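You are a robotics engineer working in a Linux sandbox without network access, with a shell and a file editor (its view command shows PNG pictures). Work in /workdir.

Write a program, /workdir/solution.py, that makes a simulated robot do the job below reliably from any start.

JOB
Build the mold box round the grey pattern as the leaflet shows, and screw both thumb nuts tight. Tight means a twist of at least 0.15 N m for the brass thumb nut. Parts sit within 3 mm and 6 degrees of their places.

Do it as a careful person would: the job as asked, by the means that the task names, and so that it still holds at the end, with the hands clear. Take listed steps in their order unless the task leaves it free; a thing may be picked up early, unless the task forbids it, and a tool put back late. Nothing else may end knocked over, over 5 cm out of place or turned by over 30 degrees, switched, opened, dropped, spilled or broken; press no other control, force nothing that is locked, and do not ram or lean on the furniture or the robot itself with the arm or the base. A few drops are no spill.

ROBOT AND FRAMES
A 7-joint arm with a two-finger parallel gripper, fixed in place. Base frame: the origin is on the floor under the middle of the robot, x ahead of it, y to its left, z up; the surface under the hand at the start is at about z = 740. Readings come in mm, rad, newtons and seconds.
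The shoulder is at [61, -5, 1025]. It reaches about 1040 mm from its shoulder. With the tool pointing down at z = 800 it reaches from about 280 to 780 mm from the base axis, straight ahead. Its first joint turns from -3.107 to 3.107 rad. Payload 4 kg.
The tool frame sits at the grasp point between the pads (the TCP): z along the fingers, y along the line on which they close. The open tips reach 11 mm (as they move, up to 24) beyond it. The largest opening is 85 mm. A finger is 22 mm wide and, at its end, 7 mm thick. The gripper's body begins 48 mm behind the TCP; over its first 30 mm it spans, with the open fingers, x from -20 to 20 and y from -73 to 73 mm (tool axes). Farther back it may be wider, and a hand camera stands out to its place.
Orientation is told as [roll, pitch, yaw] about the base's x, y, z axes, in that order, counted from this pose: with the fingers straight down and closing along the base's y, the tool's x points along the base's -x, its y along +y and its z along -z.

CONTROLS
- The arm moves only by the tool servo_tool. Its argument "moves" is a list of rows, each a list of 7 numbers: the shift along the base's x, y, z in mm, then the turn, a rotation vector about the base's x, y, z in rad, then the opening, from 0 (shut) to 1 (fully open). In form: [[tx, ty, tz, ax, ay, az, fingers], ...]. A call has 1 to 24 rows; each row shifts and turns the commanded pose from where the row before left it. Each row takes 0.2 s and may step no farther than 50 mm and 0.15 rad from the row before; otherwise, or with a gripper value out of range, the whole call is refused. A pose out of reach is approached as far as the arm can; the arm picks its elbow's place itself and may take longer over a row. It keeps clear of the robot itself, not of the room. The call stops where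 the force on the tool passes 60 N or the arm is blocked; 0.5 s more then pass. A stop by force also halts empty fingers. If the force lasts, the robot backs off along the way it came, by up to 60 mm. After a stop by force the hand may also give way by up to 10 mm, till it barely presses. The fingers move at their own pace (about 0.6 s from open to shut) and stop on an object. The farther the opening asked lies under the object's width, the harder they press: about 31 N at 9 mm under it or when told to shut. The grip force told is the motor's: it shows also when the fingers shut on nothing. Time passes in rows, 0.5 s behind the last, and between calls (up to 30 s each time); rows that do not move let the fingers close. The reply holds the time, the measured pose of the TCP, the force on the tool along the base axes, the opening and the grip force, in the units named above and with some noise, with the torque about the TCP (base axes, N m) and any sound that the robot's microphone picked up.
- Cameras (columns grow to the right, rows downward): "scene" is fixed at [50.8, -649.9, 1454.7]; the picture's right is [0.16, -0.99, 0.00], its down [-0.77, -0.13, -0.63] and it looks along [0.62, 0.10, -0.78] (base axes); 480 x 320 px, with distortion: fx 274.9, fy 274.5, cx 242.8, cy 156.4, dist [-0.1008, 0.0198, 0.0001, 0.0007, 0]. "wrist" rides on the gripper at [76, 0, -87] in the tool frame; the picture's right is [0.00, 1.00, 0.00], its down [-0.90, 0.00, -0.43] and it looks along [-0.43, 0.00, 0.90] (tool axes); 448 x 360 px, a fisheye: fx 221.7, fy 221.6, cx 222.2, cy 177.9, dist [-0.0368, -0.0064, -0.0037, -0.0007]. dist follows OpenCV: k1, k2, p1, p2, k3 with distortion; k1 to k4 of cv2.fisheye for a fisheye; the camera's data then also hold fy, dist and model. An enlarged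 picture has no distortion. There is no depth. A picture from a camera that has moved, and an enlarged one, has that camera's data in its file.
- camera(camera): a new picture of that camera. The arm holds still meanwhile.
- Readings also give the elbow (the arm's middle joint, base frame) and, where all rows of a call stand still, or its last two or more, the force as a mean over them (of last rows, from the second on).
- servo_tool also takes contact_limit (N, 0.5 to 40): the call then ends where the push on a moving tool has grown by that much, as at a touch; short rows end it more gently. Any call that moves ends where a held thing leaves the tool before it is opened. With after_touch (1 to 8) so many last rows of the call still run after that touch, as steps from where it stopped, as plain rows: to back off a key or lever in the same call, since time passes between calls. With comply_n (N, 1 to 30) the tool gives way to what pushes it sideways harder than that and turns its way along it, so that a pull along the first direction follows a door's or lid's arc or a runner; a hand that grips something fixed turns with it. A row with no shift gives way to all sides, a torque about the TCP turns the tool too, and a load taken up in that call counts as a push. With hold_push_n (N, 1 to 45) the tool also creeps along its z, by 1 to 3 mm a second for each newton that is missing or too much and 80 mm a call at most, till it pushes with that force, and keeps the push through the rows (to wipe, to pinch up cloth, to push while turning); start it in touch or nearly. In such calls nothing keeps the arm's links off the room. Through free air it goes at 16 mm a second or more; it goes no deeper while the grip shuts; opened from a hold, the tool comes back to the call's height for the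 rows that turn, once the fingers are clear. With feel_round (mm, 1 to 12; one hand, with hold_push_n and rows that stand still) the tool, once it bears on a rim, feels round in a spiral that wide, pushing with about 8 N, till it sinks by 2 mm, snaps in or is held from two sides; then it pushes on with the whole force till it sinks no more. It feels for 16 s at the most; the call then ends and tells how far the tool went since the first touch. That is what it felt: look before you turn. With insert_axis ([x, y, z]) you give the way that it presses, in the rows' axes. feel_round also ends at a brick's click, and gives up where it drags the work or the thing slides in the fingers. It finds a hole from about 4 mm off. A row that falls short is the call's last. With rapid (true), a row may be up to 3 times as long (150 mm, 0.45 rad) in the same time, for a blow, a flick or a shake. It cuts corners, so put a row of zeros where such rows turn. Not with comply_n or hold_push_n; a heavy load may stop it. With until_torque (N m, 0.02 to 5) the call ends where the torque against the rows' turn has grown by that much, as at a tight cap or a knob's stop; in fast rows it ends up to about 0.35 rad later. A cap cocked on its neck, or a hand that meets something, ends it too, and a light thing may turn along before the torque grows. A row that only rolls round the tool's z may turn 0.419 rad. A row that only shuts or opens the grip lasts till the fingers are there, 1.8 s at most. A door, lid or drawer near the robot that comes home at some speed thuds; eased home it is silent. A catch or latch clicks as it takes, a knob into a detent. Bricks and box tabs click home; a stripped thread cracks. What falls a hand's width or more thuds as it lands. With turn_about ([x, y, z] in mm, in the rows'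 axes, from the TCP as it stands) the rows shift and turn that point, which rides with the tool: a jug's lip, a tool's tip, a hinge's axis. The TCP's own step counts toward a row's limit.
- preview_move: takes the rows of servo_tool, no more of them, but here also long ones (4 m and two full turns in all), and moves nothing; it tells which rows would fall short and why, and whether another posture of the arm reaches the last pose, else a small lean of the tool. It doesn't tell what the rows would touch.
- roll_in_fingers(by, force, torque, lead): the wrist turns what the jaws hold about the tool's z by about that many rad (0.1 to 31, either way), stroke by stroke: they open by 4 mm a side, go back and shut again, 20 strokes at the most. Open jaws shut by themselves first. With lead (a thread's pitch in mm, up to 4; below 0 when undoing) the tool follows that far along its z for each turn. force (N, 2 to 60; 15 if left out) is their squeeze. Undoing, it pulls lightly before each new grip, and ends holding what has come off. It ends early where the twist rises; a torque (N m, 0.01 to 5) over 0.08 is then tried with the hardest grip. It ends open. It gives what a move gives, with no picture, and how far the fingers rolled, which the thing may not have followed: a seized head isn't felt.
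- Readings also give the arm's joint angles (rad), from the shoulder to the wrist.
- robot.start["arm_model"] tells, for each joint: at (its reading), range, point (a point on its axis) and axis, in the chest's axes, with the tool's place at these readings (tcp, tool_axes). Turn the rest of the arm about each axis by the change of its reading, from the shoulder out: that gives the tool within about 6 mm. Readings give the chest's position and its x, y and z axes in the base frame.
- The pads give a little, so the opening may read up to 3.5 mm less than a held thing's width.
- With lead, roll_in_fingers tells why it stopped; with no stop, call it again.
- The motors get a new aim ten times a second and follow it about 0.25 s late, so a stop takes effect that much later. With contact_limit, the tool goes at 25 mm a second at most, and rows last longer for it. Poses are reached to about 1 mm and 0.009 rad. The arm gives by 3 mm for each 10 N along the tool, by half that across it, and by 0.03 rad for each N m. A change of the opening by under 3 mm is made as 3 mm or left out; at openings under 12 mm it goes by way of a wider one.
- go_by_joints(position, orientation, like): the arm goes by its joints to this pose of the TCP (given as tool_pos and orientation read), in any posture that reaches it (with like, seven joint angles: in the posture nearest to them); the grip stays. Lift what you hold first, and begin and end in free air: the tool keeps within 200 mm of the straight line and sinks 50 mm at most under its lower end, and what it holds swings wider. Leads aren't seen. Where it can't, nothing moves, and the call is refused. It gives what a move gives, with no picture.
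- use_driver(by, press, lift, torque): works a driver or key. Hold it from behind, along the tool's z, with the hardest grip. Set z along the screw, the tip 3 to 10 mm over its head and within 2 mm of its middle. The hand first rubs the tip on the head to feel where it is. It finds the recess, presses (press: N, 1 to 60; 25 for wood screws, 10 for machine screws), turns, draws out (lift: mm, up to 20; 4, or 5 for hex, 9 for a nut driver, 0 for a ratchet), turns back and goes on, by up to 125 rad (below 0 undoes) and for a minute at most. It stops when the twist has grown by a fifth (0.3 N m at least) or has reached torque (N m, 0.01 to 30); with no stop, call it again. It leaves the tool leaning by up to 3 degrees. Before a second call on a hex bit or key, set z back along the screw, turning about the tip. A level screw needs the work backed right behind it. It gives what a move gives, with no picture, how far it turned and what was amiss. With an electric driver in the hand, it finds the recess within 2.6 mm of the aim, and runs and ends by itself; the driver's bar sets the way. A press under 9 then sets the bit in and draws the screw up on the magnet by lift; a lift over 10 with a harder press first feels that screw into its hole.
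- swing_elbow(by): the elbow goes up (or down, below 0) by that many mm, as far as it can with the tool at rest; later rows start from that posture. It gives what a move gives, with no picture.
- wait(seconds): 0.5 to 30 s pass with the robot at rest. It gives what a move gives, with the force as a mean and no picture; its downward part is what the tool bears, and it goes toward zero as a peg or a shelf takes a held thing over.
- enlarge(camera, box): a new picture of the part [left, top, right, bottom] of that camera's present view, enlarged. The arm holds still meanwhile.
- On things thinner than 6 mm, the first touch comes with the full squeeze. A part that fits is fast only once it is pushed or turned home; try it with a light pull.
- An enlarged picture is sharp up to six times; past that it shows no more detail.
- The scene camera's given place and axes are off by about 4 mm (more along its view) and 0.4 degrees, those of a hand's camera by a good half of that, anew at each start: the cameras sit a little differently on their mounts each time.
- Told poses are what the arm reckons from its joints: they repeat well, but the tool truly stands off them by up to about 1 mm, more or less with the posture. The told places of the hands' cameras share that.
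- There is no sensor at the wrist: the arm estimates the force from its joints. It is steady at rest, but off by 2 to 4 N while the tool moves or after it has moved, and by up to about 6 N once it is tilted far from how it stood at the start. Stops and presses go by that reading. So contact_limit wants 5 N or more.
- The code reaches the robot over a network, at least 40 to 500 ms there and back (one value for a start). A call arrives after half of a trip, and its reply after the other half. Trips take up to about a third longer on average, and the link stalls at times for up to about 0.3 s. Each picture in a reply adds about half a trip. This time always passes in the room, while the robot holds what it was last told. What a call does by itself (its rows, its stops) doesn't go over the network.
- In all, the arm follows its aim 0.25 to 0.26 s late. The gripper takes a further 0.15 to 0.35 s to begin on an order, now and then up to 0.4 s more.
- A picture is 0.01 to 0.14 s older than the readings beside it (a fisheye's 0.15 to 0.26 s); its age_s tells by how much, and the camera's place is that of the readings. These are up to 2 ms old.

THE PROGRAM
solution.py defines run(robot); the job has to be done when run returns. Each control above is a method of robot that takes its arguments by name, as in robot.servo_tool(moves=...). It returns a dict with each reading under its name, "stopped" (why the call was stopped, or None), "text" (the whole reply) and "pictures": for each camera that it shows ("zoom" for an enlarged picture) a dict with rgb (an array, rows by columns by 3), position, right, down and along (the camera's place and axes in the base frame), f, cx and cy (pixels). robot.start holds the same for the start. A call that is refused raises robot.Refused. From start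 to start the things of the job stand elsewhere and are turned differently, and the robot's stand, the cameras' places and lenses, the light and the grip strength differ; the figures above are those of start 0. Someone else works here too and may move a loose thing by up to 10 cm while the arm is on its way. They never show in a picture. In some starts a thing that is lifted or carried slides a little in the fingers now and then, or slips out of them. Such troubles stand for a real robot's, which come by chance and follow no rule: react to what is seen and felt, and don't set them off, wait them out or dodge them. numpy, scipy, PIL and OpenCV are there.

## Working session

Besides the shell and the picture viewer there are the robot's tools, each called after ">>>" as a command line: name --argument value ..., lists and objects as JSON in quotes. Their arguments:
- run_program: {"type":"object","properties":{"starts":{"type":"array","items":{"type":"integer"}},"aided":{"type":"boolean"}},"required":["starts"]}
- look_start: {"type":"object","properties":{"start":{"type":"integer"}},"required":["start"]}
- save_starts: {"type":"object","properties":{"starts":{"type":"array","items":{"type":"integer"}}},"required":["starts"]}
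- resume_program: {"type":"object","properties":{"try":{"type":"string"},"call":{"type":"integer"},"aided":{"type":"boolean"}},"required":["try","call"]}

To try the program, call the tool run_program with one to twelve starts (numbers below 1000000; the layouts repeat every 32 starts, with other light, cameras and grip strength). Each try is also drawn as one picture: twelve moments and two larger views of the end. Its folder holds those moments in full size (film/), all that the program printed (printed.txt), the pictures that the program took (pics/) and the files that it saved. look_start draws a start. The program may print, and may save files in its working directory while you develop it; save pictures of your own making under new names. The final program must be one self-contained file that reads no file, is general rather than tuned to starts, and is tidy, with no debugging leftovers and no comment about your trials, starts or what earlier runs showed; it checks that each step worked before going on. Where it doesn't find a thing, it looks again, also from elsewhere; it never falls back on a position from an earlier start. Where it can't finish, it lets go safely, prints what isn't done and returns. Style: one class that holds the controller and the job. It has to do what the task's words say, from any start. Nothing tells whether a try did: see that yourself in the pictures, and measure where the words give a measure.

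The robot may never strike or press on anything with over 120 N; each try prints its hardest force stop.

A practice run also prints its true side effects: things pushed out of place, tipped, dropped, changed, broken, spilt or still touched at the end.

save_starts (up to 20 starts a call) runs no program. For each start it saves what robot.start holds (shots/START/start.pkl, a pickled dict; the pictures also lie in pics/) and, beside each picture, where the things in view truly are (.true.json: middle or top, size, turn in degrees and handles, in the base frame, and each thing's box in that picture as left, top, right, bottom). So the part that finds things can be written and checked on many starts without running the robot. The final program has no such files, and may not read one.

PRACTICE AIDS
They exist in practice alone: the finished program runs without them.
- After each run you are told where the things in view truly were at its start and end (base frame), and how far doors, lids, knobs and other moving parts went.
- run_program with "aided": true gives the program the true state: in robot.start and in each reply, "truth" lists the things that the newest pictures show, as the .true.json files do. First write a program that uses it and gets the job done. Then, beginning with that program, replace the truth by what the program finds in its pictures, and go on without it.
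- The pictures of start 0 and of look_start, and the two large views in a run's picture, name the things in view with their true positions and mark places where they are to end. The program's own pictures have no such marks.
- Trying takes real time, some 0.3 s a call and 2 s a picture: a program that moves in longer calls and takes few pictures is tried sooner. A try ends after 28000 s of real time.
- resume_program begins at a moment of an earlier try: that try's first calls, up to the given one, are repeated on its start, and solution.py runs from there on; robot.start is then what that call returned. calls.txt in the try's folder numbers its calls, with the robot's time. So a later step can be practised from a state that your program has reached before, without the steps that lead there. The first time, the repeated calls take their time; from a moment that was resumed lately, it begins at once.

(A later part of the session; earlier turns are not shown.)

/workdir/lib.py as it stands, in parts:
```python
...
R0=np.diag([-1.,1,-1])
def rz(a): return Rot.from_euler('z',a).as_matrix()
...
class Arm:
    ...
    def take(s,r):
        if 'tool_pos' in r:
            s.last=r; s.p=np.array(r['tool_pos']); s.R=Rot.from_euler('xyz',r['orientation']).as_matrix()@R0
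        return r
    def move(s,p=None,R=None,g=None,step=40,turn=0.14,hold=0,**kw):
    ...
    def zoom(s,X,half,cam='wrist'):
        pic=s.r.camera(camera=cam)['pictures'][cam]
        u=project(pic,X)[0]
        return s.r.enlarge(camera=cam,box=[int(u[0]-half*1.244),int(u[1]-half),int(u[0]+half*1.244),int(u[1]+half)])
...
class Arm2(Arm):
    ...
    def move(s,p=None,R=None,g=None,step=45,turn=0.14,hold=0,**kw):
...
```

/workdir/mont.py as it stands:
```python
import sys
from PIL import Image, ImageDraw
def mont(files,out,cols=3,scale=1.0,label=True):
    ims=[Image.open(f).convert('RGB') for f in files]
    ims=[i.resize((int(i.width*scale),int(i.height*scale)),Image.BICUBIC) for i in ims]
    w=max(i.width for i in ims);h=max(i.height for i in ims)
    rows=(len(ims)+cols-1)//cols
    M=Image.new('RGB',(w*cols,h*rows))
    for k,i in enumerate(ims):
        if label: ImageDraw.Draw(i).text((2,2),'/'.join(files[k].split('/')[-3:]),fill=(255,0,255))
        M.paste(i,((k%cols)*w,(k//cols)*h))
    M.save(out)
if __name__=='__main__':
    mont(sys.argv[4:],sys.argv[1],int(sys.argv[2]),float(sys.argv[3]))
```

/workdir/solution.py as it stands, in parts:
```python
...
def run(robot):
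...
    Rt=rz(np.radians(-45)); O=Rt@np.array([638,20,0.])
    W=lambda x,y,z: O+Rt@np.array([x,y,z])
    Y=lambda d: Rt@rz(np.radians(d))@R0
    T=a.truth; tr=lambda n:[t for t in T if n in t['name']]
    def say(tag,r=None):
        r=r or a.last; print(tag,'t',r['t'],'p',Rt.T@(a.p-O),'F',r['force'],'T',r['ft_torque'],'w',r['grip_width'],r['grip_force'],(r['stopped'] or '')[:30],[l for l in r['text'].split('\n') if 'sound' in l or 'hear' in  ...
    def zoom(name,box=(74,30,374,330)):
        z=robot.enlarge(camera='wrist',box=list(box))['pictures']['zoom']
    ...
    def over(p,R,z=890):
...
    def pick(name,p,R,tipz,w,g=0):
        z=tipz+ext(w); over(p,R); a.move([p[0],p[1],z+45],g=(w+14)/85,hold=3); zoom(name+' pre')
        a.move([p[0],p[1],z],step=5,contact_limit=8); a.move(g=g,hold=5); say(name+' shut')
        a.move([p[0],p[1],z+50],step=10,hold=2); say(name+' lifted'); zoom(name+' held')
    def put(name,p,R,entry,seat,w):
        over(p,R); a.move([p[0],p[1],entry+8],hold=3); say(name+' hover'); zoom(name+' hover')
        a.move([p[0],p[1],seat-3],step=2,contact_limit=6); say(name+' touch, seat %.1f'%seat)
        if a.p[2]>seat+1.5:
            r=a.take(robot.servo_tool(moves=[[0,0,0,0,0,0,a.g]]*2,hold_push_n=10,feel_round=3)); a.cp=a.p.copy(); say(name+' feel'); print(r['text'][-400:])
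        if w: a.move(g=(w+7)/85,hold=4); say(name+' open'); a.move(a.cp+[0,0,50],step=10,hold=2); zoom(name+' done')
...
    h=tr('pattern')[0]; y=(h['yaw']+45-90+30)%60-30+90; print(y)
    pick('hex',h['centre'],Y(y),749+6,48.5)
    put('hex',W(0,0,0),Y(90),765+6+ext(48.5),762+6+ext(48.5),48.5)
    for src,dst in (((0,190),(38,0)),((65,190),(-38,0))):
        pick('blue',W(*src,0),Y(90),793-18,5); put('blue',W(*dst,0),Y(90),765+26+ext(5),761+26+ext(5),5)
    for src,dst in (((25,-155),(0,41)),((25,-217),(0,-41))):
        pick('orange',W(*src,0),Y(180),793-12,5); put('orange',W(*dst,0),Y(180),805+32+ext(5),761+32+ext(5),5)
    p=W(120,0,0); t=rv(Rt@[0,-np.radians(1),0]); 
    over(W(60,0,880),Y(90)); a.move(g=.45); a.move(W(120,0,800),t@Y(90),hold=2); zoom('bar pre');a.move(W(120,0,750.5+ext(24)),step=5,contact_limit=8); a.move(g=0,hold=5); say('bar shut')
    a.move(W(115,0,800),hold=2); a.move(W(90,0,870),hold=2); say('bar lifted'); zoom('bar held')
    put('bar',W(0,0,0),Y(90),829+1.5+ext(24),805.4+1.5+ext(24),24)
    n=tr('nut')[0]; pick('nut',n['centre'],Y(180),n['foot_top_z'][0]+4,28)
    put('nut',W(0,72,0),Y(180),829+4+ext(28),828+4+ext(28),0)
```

```bash
cd /workdir; grep -v STOP runs/007_start9/printed.txt | cut -c1-200 | head -48; rm /tmp/m.png; python3 mont.py /tmp/m.png 8 0.55 runs/007_start9/pics/*zoom.png
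```

```text
out of reach, approached as far as the arm can: row 8 (row 8: joint 6, 7 at its end (1 is at the shoulder); short by 12.0 mm and 0.017 rad)
joints allow a turn about the tool's z of: [6.283, 0.0]
chest position: [0.1, -0.1, 1024.9]
chest axes: [[1.0, 0.0, 0.0], [0.0, 1.0, 0.0], [0.0, 0.0, 1.0]]
out of reach, approached as far as the arm can: row 1 (row 1: joint 6, 7 at its end (1 is at the shoulder); short by 22.0 mm and 0.105 rad)
joints allow a turn about the tool's z of: [6.283, 0.0]
chest position: [0.1, -0.1, 1024.9]
chest axes: [[1.0, 0.0, 0.0], [0.0, 1.0, 0.0], [0.0, 0.0, 1.0]]
out of reach, approached as far as the arm can: row 1 (row 1: joint 6, 7 at its end (1 is at the shoulder); short by 22.0 mm and 0.035 rad)
joints allow a turn about the tool's z of: [6.283, 0.0]
chest position: [0.1, -0.1, 1024.9]
chest axes: [[1.0, 0.0, 0.0], [0.0, 1.0, 0.0], [0.0, 0.0, 1.0]]
hex shut t 14.6 p [-53.93 258.6  776.3 ] F [-0.7, -2.4, -0.4] T [0.3, -0.02, 0.04] w 55.3 36.0  []
hex lifted t 16.7 p [-53.51 259.02 826.5 ] F [0.2, -0.7, -1.6] T [0.09, 0.02, -0.13] w 55.3 35.9  []
out of reach, approached as far as the arm can: row 1 (row 1: joint 7 at its end (1 is at the shoulder); short by 32.0 mm and 0.07 rad)
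joints allow a turn about the tool's z of: [6.109, 0.0]
chest position: [0.1, -0.1, 1024.9]
chest axes: [[1.0, 0.0, 0.0], [0.0, 1.0, 0.0], [0.0, 0.0, 1.0]]
out of reach, approached as far as the arm can: row 1 (row 1: joint 7 at its end (1 is at the shoulder); short by 38.0 mm and 0.0 rad)
joints allow a turn about the tool's z of: [6.109, 0.0]
chest position: [0.1, -0.1, 1024.9]
chest axes: [[1.0, 0.0, 0.0], [0.0, 1.0, 0.0], [0.0, 0.0, 1.0]]
hex hover t 20.6 p [-50.96 241.06 886.8 ] F [0.3, -1.2, -2.0] T [0.25, 0.0, 0.03] w 55.3 35.9  []
hex touch, seat 789.4 t 52.5 p [-40.64  17.19 793.3 ] F [2.5, -1.4, 3.5] T [0.01, 0.33, -0.03] w 54.7 35.7 stopped in row 12: the force o []
hex feel t 69.6 p [-40.49  20.45 793.3 ] F [-2.5, 0.6, 8.3] T [-0.12, -0.07, -0.08] w 54.7 35.7  []
747, 3.016]
elbow: [150.1, -409.8, 1049.9]
out of reach, approached as far as the arm can: row 2 (row 2: joint 7 at its end (1 is at the shoulder); short by 0.0 mm and 0.0 rad)
joints allow a turn about the tool's z of: [6.283, 0.0]
the tool went since the first touch: [2.4, 2.2, -0.2]
chest position: [0.0, -0.0, 1024.9]
chest axes: [[1.0, 0.0, 0.0001], [0.0, 1.0, -0.0001], [-0.0001, 0.0001, 1.0]]
hex open t 71.8 p [-40.57  20.23 793.2 ] F [-1.2, -1.7, 1.0] T [0.19, -0.11, -0.04] w 55.6 0.1  []
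grip_width: 55.6
grip_force: 0.0
joint angles: [-1.312, 1.456, -1.745, 1.278, 1.452, 1.803, 3.049]
elbow: [154.0, -406.8, 1079.1]
joints allow a turn about the tool's z of: [6.283, 0.0]
chest position: [0.1, -0.1, 1024.9]
chest axes: [[1.0, 0.0, 0.0], [0.0, 1.0, 0.0], [0.0, 0.0, 1.0]]
out of reach, approached as far as the arm can: row 1 (row 1: joint 6, 7 at its end (1 is at the shoulder); short by 18.0 mm and 0.105 rad)
joints allow a turn about the tool's z of: [6.109, 0.0]
chest position: [0.1, -0.1, 1024.9]
chest axes: [[1.0, 0.0, 0.0], [0.0, 1.0, 0.0], [0.0, 0.0, 1.0]]
blue shut t 83.7 p [  0.66 190.43 817.7 ] F [-0.5, -0.3, 0.7] T [0.07, -0.1, -0.11] w 0.0 28.8  []
blue lifted t 85.6 p [ -0.61 189.87 849.2 ] F [1.2, -1.0, -1.3] T [0.16, 0.21, -0.04] w 0.0 28.8  []
out of reach, approached as far as the arm can: row 1 (row 1: joint 7 at its end (1 is at the shoulder); short by 18.0 mm and 0.087 rad)
joints allow a turn about the tool's z of: [6.109, 0.0]
```

View /tmp/m.png

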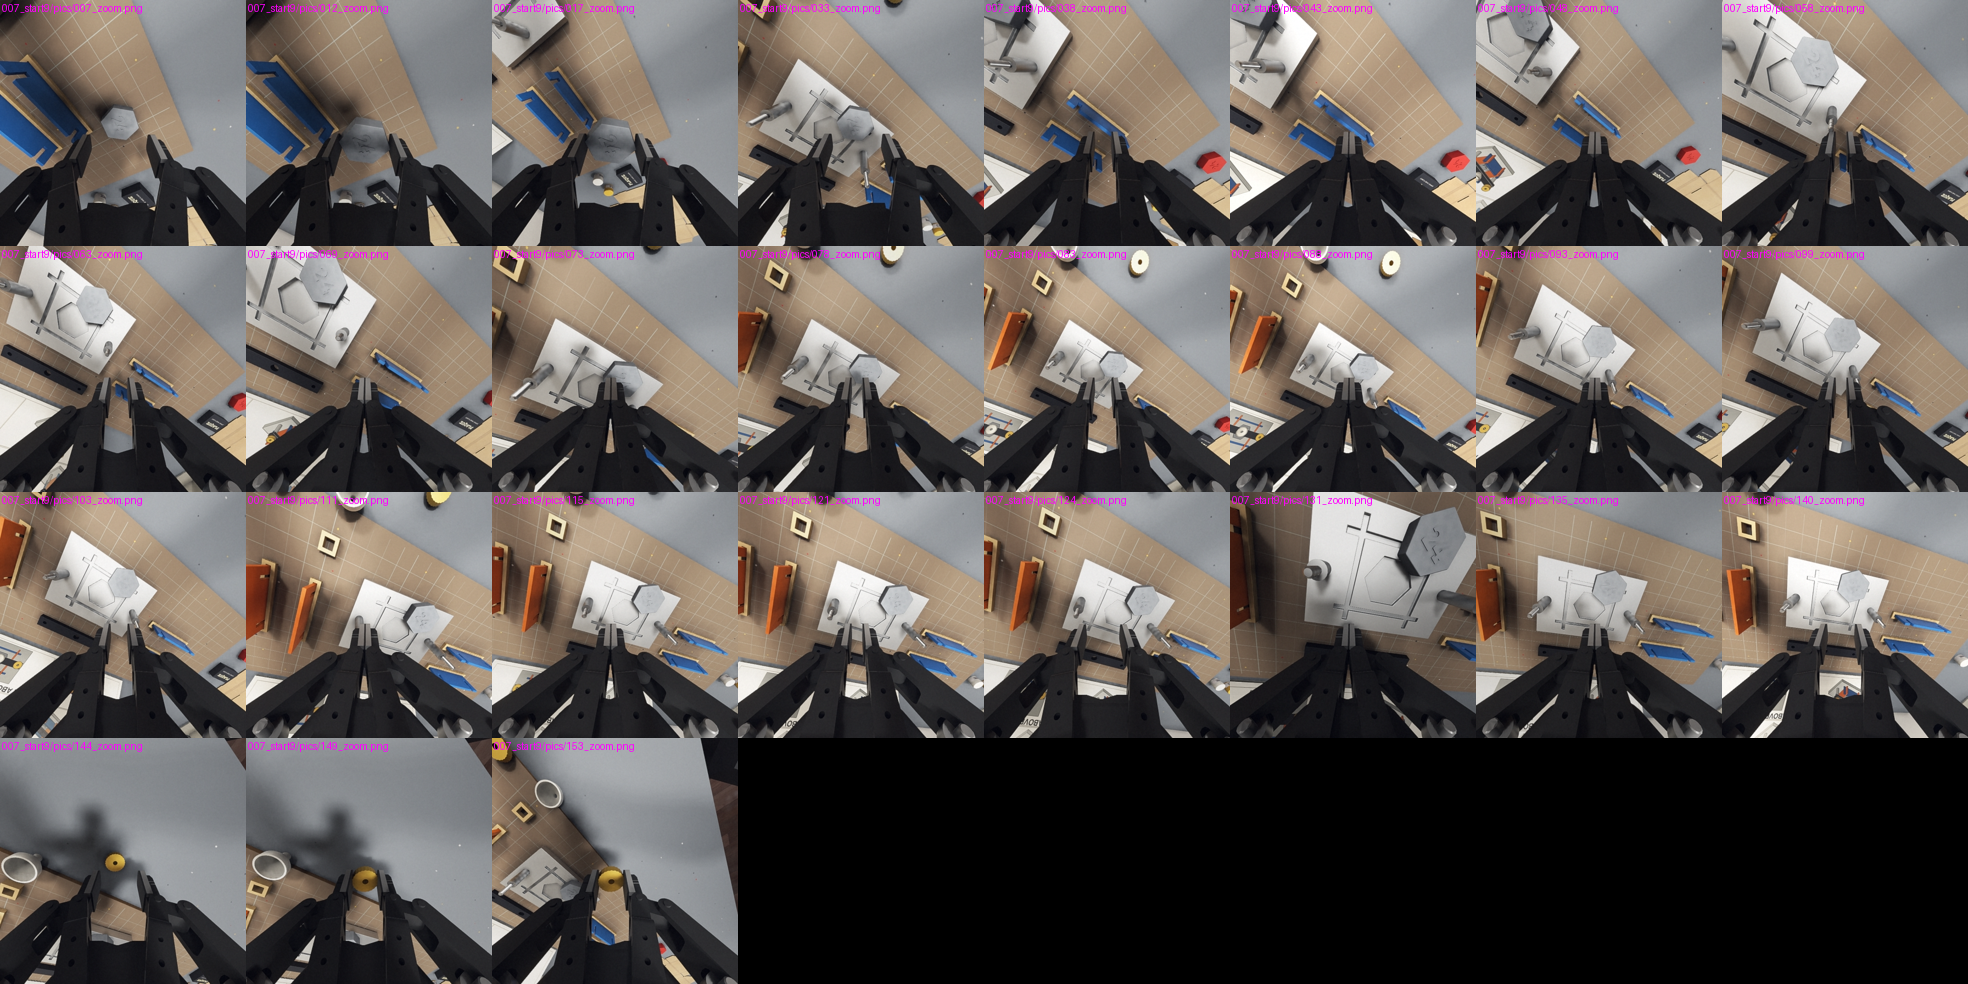

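```bash
cd /workdir; cat >> lib.py <<'E'
class Arm3(Arm2):
    def __init__(s,robot):
        super().__init__(robot)
        y=s.last['orientation'][2]; az=np.arctan2(s.p[1],s.p[0]-60); j=s.last['joint angles'][6]
        s.yaw=y+2*np.pi*np.round((j+np.pi+az-y)/(2*np.pi))
    def turn(s,p,yaw):
        az=np.arctan2(p[1],p[0]-60); yaw=az+(yaw-az)%(2*np.pi)
        n=int(np.ceil(abs(yaw-s.yaw)/2.8+1e-6)); p0=s.cp.copy(); y0=s.yaw
        for k in range(1,n+1): s.move(p0+(np.array(p)-p0)*k/n,rz(y0+(yaw-y0)*k/n)@R0)
        s.yaw=yaw
E
python3 - <<'E'
s=open('solution.py').read()
s=s.replace('a=Arm2(robot)','a=Arm3(robot)')
s=s.replace("a.move([p[0],p[1],z],R)\n    def pick","a.turn([p[0],p[1],z],np.arctan2(-R[1,0],-R[0,0]))\n    def pick")
s=s.replace("a.move(W(-50,0,1000),Y(60)); a.move(W(-50,0,950),Y(90))","a.turn(W(-50,0,1000),np.radians(45)); print(a.last['joint angles']); a.zoom(a.p+[0,0,50],40,'scene')")
s=s.replace("a.move(W(60,0,880),Y(90),g=.45)","over(W(60,0,880),Y(90)); a.move(g=.45)")
s=s.replace("y=(h['yaw']+45-90+30)%60-30+90","y=(h['yaw']+45-90+30)%60-30+90; print(y)")
open('solution.py','w').write(s)
E
grep -n "turn" solution.py
```

```text
17:        a.move([*a.cp[:2],max(z,a.cp[2])]); a.turn([p[0],p[1],z],np.arctan2(-R[1,0],-R[0,0]))
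28:    a.turn(W(-50,0,1000),np.radians(45)); print(a.last['joint angles']); a.zoom(a.p+[0,0,50],40,'scene')
```

>>> run_program --starts '[9]' --aided true

```text
start 9: the program ran to its end; ended at 241 s after 120 calls; force stops 0; side effects: mold nut0 is still touched; picture: runs/008_start9/film.png
truly, at the start (base frame, mm): grooved mold base middle [465.0, -437.0, 789.0], turned -135.0 degrees; grey hexagon pattern middle [610.0, -216.0, 757.0], turned 33.0 degrees; blue mold wall middle [600.0, -303.0, 771.0], turned -135.0 degrees; orange mold wall middle [373.0, -564.0, 771.0], turned -45.0 degrees; blue mold wall middle [646.0, -349.0, 771.0], turned -135.0 degrees; orange mold wall middle [330.0, -608.0, 771.0], turned -45.0 degrees; black clamp bar middle [550.0, -522.0, 754.0], turned -135.0 degrees; white pouring cone middle [265.0, -434.0, 758.0], turned 146.0 degrees; brass thumb nut middle [293.0, -327.0, 747.0], turned -131.0 degrees; brass thumb nut middle [221.0, -502.0, 756.0], turned -140.0 degrees; small red hexagon middle [738.0, -59.0, 748.0], turned -135.0 degrees; black packet middle [797.0, -127.0, 749.0], turned -132.0 degrees; brown kit box left front ear middle [836.0, 49.0, 741.0], turned to -0.0 degrees (shut 90.0, open 0.0)
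truly, at the end (base frame, mm): grooved mold base middle [465.0, -437.0, 789.0], turned -135.0 degrees; grey hexagon pattern middle [465.0, -437.0, 769.0], turned 45.0 degrees; blue mold wall middle [492.0, -464.0, 783.0], turned -135.0 degrees; orange mold wall middle [373.0, -564.0, 771.0], turned -45.0 degrees; blue mold wall middle [438.0, -410.0, 783.0], turned -135.0 degrees; orange mold wall middle [436.0, -466.0, 783.0], turned -45.0 degrees; black clamp bar middle [547.0, -518.0, 754.0], turned -135.0 degrees; white pouring cone middle [265.0, -434.0, 758.0], turned 146.0 degrees; brass thumb nut middle [516.0, -386.0, 832.0], turned -131.0 degrees; brass thumb nut middle [221.0, -502.0, 756.0], turned -140.0 degrees; brown project board middle [487.0, -458.0, 750.0], turned -135.0 degrees; leaflet middle [672.0, -666.0, 873.0], turned -135.0 degrees; white tub middle [830.0, -214.0, 751.0], turned -135.0 degrees; black packet middle [797.0, -127.0, 749.0], turned -132.0 degrees; small red hexagon middle [738.0, -59.0, 748.0], turned -135.0 degrees
truly, parts that move: brown kit box left front ear turns from 90 (shut) to 0 (open) degrees: -0 at the start, -0 to -0 on the way, -0 at the end; brown kit box inner wall turns from 90 (shut) to 0 (open) degrees: -0 at the start, -0 to -0 on the way, -0 at the end; brown kit box wall top turns from 90 (shut) to 0 (open) degrees: -0 at the start, -0 to -0 on the way, -0 at the end
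9 -155.2   805.2 ] F [-0.4, -3.1, 1.7] T [0.03, 0.05, 0.37] w 5.2 33.0  []
STOP stopped in row 5: the held thing left the tool; the commanded pose is now the measured one [ 373.2 -563.6  849. ] [ 373.4 -564.3  855.3] 
orange lifted t 143.9 p [  24.42 -154.63  849.  ] F [-0.3, -0.3, -2.1] T [0.08, 0.08, 0.01] w 0.0 29.4 stopped in row 5: the held thi []
orange hover t 148.5 p [ -0.33  41.38 869.4 ] F [0.2, -0.7, -0.4] T [0.08, 0.09, -0.03] w 0.0 29.2  []
orange touch, seat 817.3 t 155.9 p [ -0.05  41.38 813.5 ] F [1.6, -1.6, 0.8] T [0.34, 0.33, -0.11] w 0.0 28.2  []
orange open t 158.1 p [ -0.12  41.45 813.5 ] F [1.5, -1.6, 0.9] T [0.35, 0.3, -0.11] w 12.1 0.0  []
orange shut t 170.6 p [  25.41 -217.99  803.9 ] F [0.6, -1.0, -0.9] T [0.19, 0.17, 0.01] w 4.9 32.8  []
orange lifted t 172.7 p [  24.7  -217.99  854.6 ] F [1.2, -1.9, -1.0] T [0.31, 0.17, 0.0] w 4.9 33.0  []
orange hover t 179.3 p [  0.09 -41.35 869.1 ] F [-0.2, -1.3, -0.8] T [0.22, -0.03, -0.01] w 4.9 33.2  []
STOP stopped in row 4: the force on the tool changed by as much as was asked; the commanded pose now lies on the row's line, as far along as the tool got [ 436.2 -466.7  815.9] [ 436.3 -466.   814.3] 
orange touch, seat 817.3 t 187.4 p [  0.45 -41.57 815.9 ] F [1.2, -1.4, 0.0] T [0.32, 0.2, -0.05] w 4.9 32.9 stopped in row 4: the force on []
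orange open t 189.5 p [  0.59 -41.57 815.9 ] F [1.3, -1.6, -0.4] T [0.3, 0.22, -0.06] w 12.1 0.1  []
bar shut t 204.0 p [120.02  -0.34 774.4 ] F [1.7, -1.2, 1.2] T [0.2, 0.13, 0.01] w 23.9 35.8  []
STOP stopped in row 3: the held thing left the tool; the commanded pose is now the measured one [ 547.1 -518.3  800.7] [ 546.6 -518.3  800. ] 
bar lifted t 206.8 p [ 89.83  -0.27 869.9 ] F [-1.2, -1.5, -0.4] T [0.2, -0.11, -0.08] w 0.0 29.1  []
bar hover t 211.0 p [  0.02   0.01 862.2 ] F [-1.7, -1.7, 1.6] T [0.29, -0.17, 0.06] w 0.0 28.4  []
bar touch, seat 831.0 t 215.7 p [  0.09   0.22 828.2 ] F [-1.2, -1.4, 1.6] T [0.09, -0.22, 0.02] w 0.0 29.5  []
bar open t 217.8 p [  0.23   0.22 828.4 ] F [-1.1, -1.4, 1.6] T [0.1, -0.2, 0.02] w 30.8 0.1  []
nut shut t 231.3 p [-200.44  -43.9   768.4 ] F [0.5, -2.1, 0.0] T [0.29, 0.09, 0.08] w 28.1 35.7  []
nut lifted t 233.5 p [-200.37  -44.11  818.4 ] F [1.3, -1.2, -3.7] T [0.18, 0.14, -0.04] w 28.1 35.8  []
nut hover t 238.7 p [ -1.04  72.07 865.1 ] F [0.9, -1.8, -1.5] T [0.33, 0.16, 0.01] w 28.1 35.7  []
nut touch, seat 855.8 t 241.0 p [ -1.25  71.99 852.8 ] F [0.0, -1.6, 1.0] T [0.29, 0.04, -0.02] w 28.1 36.1  []
```

```bash
cd /workdir; R=$(ls -d runs/* | tail -1); cut -c1-170 $R/printed.txt | head -42; rm -f /tmp/m.png; python3 mont.py /tmp/m.png 8 0.52 $R/pics/*zoom.png
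```

```text
[-0.888, 0.6, -0.105, 1.171, 0.058, 1.37, -1.569]
78.0
hex shut t 20.2 p [-55.84 258.11 777.1 ] F [-0.5, -1.8, 0.5] T [0.25, -0.11, 0.0] w 48.8 35.6  []
hex lifted t 22.4 p [-55.63 258.03 827.3 ] F [0.2, -1.1, -2.4] T [0.2, 0.12, -0.01] w 48.8 35.5  []
hex hover t 29.2 p [ -1.75  -0.91 801.1 ] F [1.1, -0.8, -0.7] T [0.09, 0.24, 0.05] w 48.8 35.1  []
STOP stopped in row 7: the force on the tool changed by as much as was asked; the commanded pose now lies on the row's line, as far along as the tool got [ 463.7 -436.6  
hex touch, seat 789.4 t 31.8 p [ -1.39  -0.84 793.1 ] F [0.8, -0.9, 0.8] T [0.02, 0.22, 0.06] w 48.8 35.5 stopped in row 7: the force on []
hex feel t 49.3 p [  0.31  -2.11 789.1 ] F [1.4, 4.3, 6.8] T [0.22, 0.43, -0.16] w 48.8 35.9  []
0.42, 7.22]
ft_torque: [0.22, 0.43, -0.16]
grip_width: 48.8
grip_force: 35.9
joint angles: [-0.864, 0.934, -0.075, 1.239, 0.077, 0.97, -1.567]
elbow: [275.0, -261.0, 1275.9]
joints allow a turn about the tool's z of: [2.094, -5.236]
the tool went since the first touch: [0.0, -1.0, 0.0]
chest position: [-0.1, 0.1, 1024.9]
chest axes: [[1.0, 0.0, 0.0002], [0.0, 1.0, -0.0002], [-0.0002, 0.0002, 1.0]]
hex open t 51.9 p [  0.02  -2.11 789.1 ] F [0.9, -0.2, -2.1] T [0.11, 0.22, -0.08] w 55.3 0.1  []
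STOP None [ 462.8 -441.2  834.3] [ 464.  -438.7  839.1] .08, -0.02]
grip_width: 55.3
grip_force: 0.0
joint angles: [-0.866, 0.874, -0.07, 1.201, 0.066, 1.068, -1.553]
elbow: [265.0, -249.1, 1294.9]
joints allow a turn about the tool's z of: [2.094, -5.236]
chest position: [0.1, -0.1, 1024.9]
chest axes: [[1.0, 0.0, 0.0], [0.0, 1.0, 0.0], [0.0, 0.0, 1.0]]
blue shut t 64.1 p [  0.02 190.36 799.3 ] F [1.7, -1.9, 1.7] T [0.04, 0.13, -0.06] w 4.9 33.1  []
blue lifted t 66.3 p [ -0.54 189.94 849.5 ] F [0.6, -1.2, -1.1] T [0.27, 0.06, 0.03] w 4.9 32.8  []
blue hover t 71.1 p [ 37.43   0.51 823.1 ] F [-0.8, -0.7, -0.4] T [0.19, -0.17, 0.0] w 4.9 34.0  []
STOP stopped in row 8: the force on the tool changed by as much as was asked; the commanded pose now lies on the row's line, as far along as the tool got [ 492.1 -463.   
blue touch, seat 811.3 t 73.7 p [ 37.36   0.58 815.1 ] F [0.0, -1.8, 1.0] T [0.37, 0.0, 0.0] w 4.9 32.8 stopped in row 8: the force on []
blue feel t 90.6 p [ 38.77   0.86 811.2 ] F [-0.2, -2.3, 0.1] T [0.34, 0.02, -0.22] w 5.2 33.7 stopped in row 2: it sank and  []
-0.012, 1.002, 0.028, 1.154, -1.541]
elbow: [298.0, -262.1, 1252.0]
joints allow a turn about the tool's z of: [1.92, -5.061]
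the tool went since the first touch: [1.3, -0.5, -3.8]
chest position: [0.1, -0.1, 1024.9]
chest axes: [[1.0, 0.0001, 0.0], [-0.0001, 1.0, 0.0], [0.0, 0.0, 1.0]]
stopped in row 2: it sank and bears again, or is held from two sides; the commanded pose is now the measured one
blue open t 92.6 p [ 38.77   0.86 811.2 ] F [0.2, -2.5, -0.3] T [0.31, 0.1, -0.05] w 12.1 0.1  []
blue shut t 106.2 p [ 65.64 190.22 799.1 ] F [-0.7, -0.3, 1.1] T [-0.02, -0.23, -0.2] w 5.2 32.8  []
```

View /tmp/m.png

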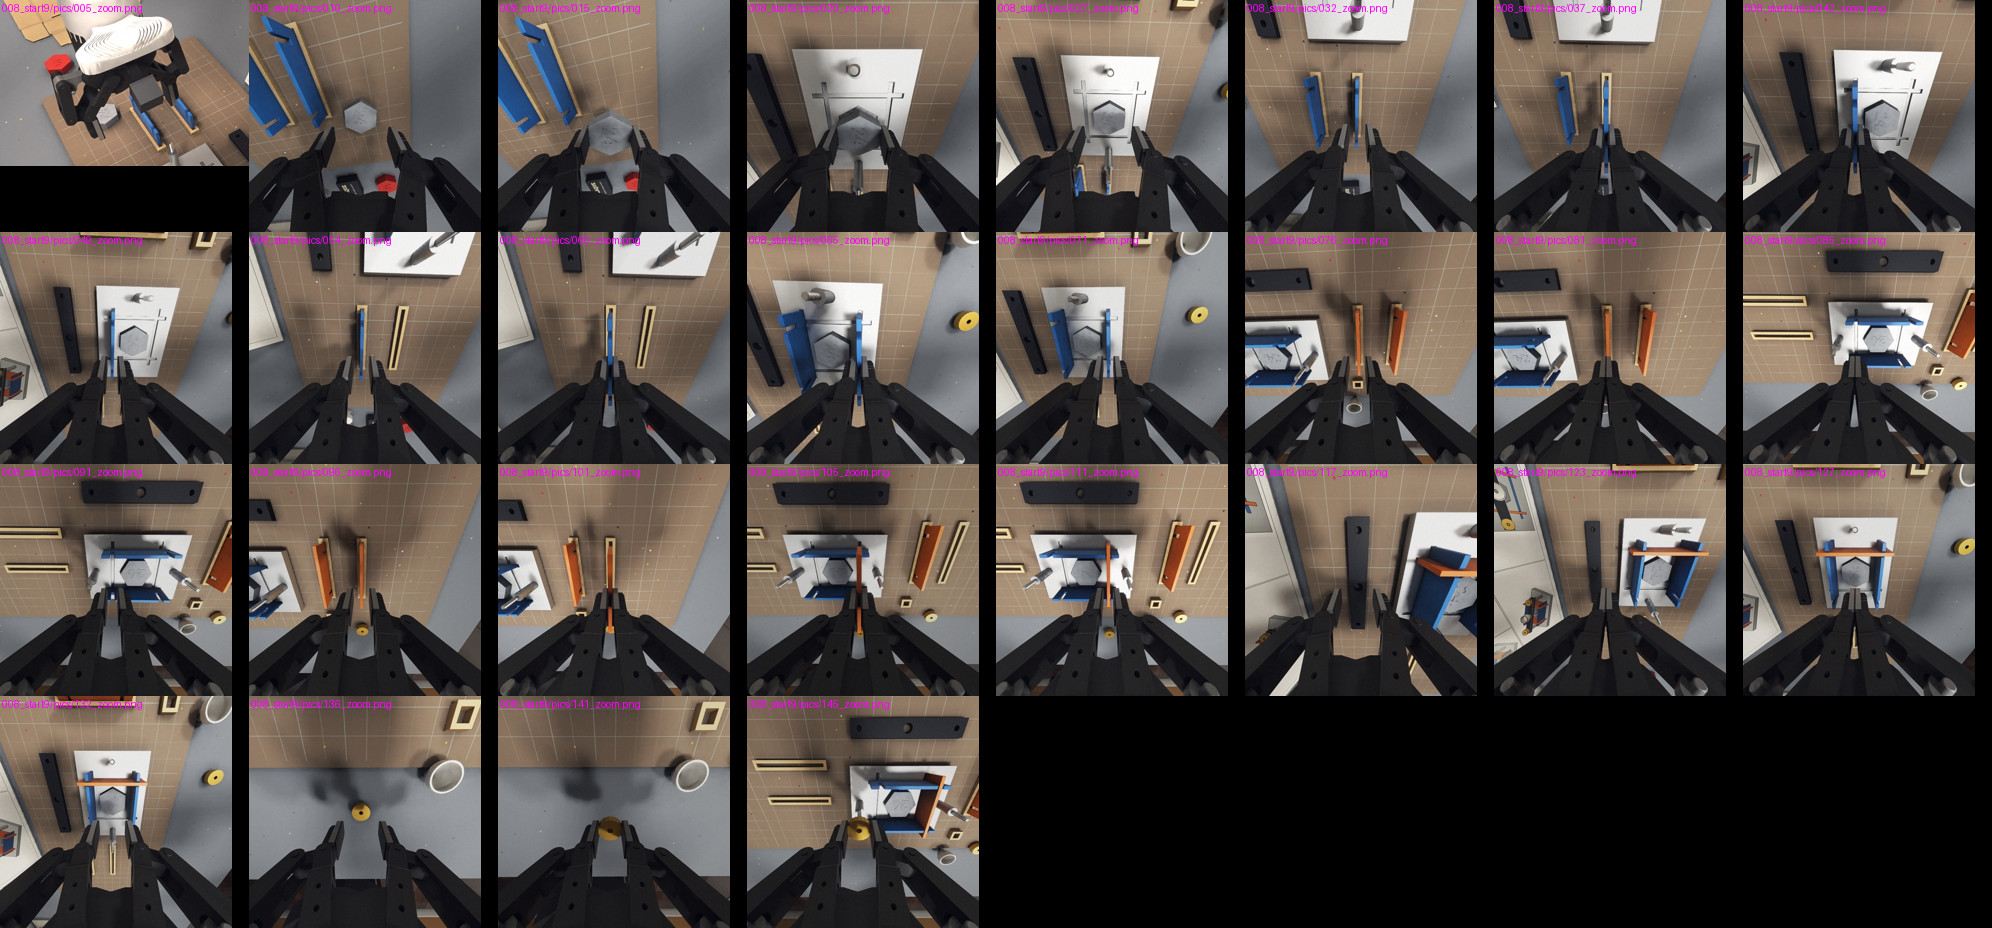

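```bash
cd /workdir
tail -4 runs/008_start9/calls.txt; cp solution.py exp_hard.py; cat > solution.py <<'E'
import sys,os,time; sys.path.insert(0,'/workdir')
from lib import *
np.set_printoptions(precision=2,suppress=True,linewidth=200)
def run(robot):
    t0=time.time()
    a=Arm2(robot); a.g=0
    def say(r):
        a.take(r); a.cp=a.p.copy()
        print('%.0f'%(time.time()-t0),'|'.join(l for l in r['text'].split('\n') if not l.startswith(('chest','elbow','joints allow','mean'))), [k for k in r if k not in robot.start])
    say(a.move(a.p-[0,0,12],step=2,contact_limit=6))
    for k in range(3):
        say(robot.roll_in_fingers(by=31,force=15,torque=0.25,lead=1.0))
        print([t for t in a.last.get('truth',[]) if 'nut' in t['name']])
    say(a.move(a.p+[0,0,30],g=.6,hold=2))
    r=robot.enlarge(camera='wrist',box=[174,130,274,230]); print([t for t in r.get('truth',[]) if 'nut' in t['name']])
E
```

```text
117 237.1 s servo_tool
118 238.7 s servo_tool
119 238.9 s enlarge
120 241.0 s servo_tool
```

>>> resume_program --try "008_start9" --call 120 --aided true

```text
start 9: the program ran to its end; ended at 429 s after 6 calls; force stops 0; side effects: none; picture: runs/009_start9/film.png
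truly, at the start (base frame, mm): grooved mold base middle [465.0, -437.0, 789.0], turned -135.0 degrees; grey hexagon pattern middle [610.0, -216.0, 757.0], turned 33.0 degrees; blue mold wall middle [600.0, -303.0, 771.0], turned -135.0 degrees; orange mold wall middle [373.0, -564.0, 771.0], turned -45.0 degrees; blue mold wall middle [646.0, -349.0, 771.0], turned -135.0 degrees; orange mold wall middle [330.0, -608.0, 771.0], turned -45.0 degrees; black clamp bar middle [550.0, -522.0, 754.0], turned -135.0 degrees; white pouring cone middle [265.0, -434.0, 758.0], turned 146.0 degrees; brass thumb nut middle [293.0, -327.0, 747.0], turned -131.0 degrees; brass thumb nut middle [221.0, -502.0, 756.0], turned -140.0 degrees; small red hexagon middle [738.0, -59.0, 748.0], turned -135.0 degrees; black packet middle [797.0, -127.0, 749.0], turned -132.0 degrees; brown kit box left front ear middle [836.0, 49.0, 741.0], turned to -0.0 degrees (shut 90.0, open 0.0)
truly, at the end (base frame, mm): grooved mold base middle [466.0, -437.0, 789.0], turned -135.0 degrees; grey hexagon pattern middle [465.0, -437.0, 769.0], turned 45.0 degrees; blue mold wall middle [492.0, -464.0, 783.0], turned -135.0 degrees; orange mold wall middle [373.0, -564.0, 771.0], turned -45.0 degrees; blue mold wall middle [438.0, -410.0, 783.0], turned -135.0 degrees; orange mold wall middle [437.0, -466.0, 783.0], turned -45.0 degrees; black clamp bar middle [547.0, -518.0, 754.0], turned -135.0 degrees; white pouring cone middle [265.0, -434.0, 758.0], turned 146.0 degrees; brass thumb nut middle [516.0, -386.0, 822.0], turned -131.0 degrees; brass thumb nut middle [221.0, -502.0, 756.0], turned -140.0 degrees; brown project board middle [487.0, -458.0, 750.0], turned -135.0 degrees; leaflet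 middle [672.0, -666.0, 873.0], turned -135.0 degrees; white tub middle [830.0, -214.0, 751.0], turned -135.0 degrees; black packet middle [797.0, -127.0, 749.0], turned -132.0 degrees; small red hexagon middle [738.0, -59.0, 748.0], turned -135.0 degrees; gold tub middle [873.0, -171.0, 751.0], turned -135.0 degrees
truly, parts that move: brown kit box left front ear turns from 90 (shut) to 0 (open) degrees: -0 at the start, -0 to -0 on the way, -0 at the end; brown kit box inner wall turns from 90 (shut) to 0 (open) degrees: -0 at the start, -0 to -0 on the way, -0 at the end
the row's line, as far along as the tool got ['stopped in row 6']
74 t: 306.1|tool_pos: [516.1, -385.9, 848.0]|orientation: [0.012, -0.002, -0.789]|force: [1.6, -1.3, 0.7]|ft_torque: [0.2, 0.35, 0.01]|grip_width: 41.6|grip_force: 0.0|joint angles: [-0.346, 0.951, 0.789, 1.213, -0.672, 1.234, -2.798]|fingers rolled: 15.708|strokes: 6 ['mean force', 'fingers rolled', 'strokes']
[{'name': 'brass thumb nut', 'centre': [516.0, -386.0, 825.0], 'size': [28.0, 28.0, 14.0], 'yaw': 52.0, 'tilt': 0, 'foot_top_z': [818.0, 832.0]}, {'name': 'brass thumb nut', 'centre': [221.0, -502.0, 756.0], 'size': [28.0, 28.0, 14.0], 'yaw': -140.0, 'tilt': 0, 'foot_top_z': [749.0, 763.0]}]
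159 t: 378.5|tool_pos: [515.8, -385.2, 845.3]|orientation: [0.005, -0.009, -0.797]|force: [-0.4, -1.3, -0.9]|ft_torque: [0.16, 0.0, -0.02]|grip_width: 41.2|grip_force: 0.0|joint angles: [-0.321, 0.962, 0.834, 1.23, -0.705, 1.23, -2.786]|fingers rolled: 15.708|strokes: 6 ['mean force', 'fingers rolled', 'strokes']
[{'name': 'brass thumb nut', 'centre': [516.0, -386.0, 823.0], 'size': [28.0, 28.0, 14.0], 'yaw': -121.0, 'tilt': 0, 'foot_top_z': [816.0, 830.0]}, {'name': 'brass thumb nut', 'centre': [221.0, -502.0, 756.0], 'size': [28.0, 28.0, 14.0], 'yaw': -140.0, 'tilt': 0, 'foot_top_z': [749.0, 763.0]}]
213 t: 427.2|tool_pos: [515.8, -385.2, 844.9]|orientation: [-0.011, -0.002, 2.132]|force: [0.2, -0.1, -1.0]|ft_torque: [-0.11, 0.04, -0.07]|grip_width: 41.2|grip_force: 0.0|joint angles: [-0.627, 0.857, 0.166, 1.203, -0.152, 1.093, -0.202]|fingers rolled: 6.51|strokes: 5|stopped: the twist at the wrist rose to the torque asked for ['mean force', 'fingers rolled', 'strokes']
[{'name': 'brass thumb nut', 'centre': [516.0, -386.0, 822.0], 'size': [28.0, 28.0, 14.0], 'yaw': -131.0, 'tilt': 0, 'foot_top_z': [815.0, 829.0]}, {'name': 'brass thumb nut', 'centre': [221.0, -502.0, 756.0], 'size': [28.0, 28.0, 14.0], 'yaw': -140.0, 'tilt': 0, 'foot_top_z': [749.0, 763.0]}]
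214 t: 428.5|tool_pos: [515.7, -385.2, 875.6]|orientation: [-0.011, 0.0, 2.132]|force: [1.1, -1.5, -1.3]|ft_torque: [0.21, 0.11, -0.09]|grip_width: 51.1|grip_force: 0.0|joint angles: [-0.627, 0.822, 0.171, 1.168, -0.147, 1.161, -0.208] ['mean force']
[{'name': 'brass thumb nut', 'centre': [516.0, -386.0, 822.0], 'size': [28.0, 28.0, 14.0], 'yaw': -131.0, 'tilt': 0, 'foot_top_z': [815.0, 829.0]}, {'name': 'brass thumb nut', 'centre': [221.0, -502.0, 756.0], 'size': [28.0, 28.0, 14.0], 'yaw': -140.0, 'tilt': 0, 'foot_top_z': [749.0, 763.0]}]
```

```bash
cd /workdir; R=$(ls -d runs/* | tail -1); cut -c1-700 $R/printed.txt | head -3
```

```text
STOP stopped in row 6: the force on the tool changed by as much as was asked; the commanded pose now lies on the row's line, as far along as the tool got [ 515.6 -385.4  849.4] [ 515.4 -385.2  840.8] 
3 t: 242.9|tool_pos: [515.6, -385.4, 849.4]|orientation: [0.003, 0.004, 2.351]|force: [0.3, -1.0, 1.1]|ft_torque: [0.23, 0.04, -0.03]|grip_width: 28.1|grip_force: 35.9|joint angles: [-0.855, 0.878, -0.319, 1.185, 0.278, 1.117, -0.267]|stopped in row 6: the force on the tool changed by as much as was asked; the commanded pose now lies on the row's line, as far along as the tool got ['stopped in row 6']
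74 t: 306.1|tool_pos: [516.1, -385.9, 848.0]|orientation: [0.012, -0.002, -0.789]|force: [1.6, -1.3, 0.7]|ft_torque: [0.2, 0.35, 0.01]|grip_width: 41.6|grip_force: 0.0|joint angles: [-0.346, 0.951, 0.789, 1.213, -0.672, 1.234, -2.798]|fingers rolled: 15.708|strokes: 6 ['mean force', 'fingers rolled', 'strokes']
```

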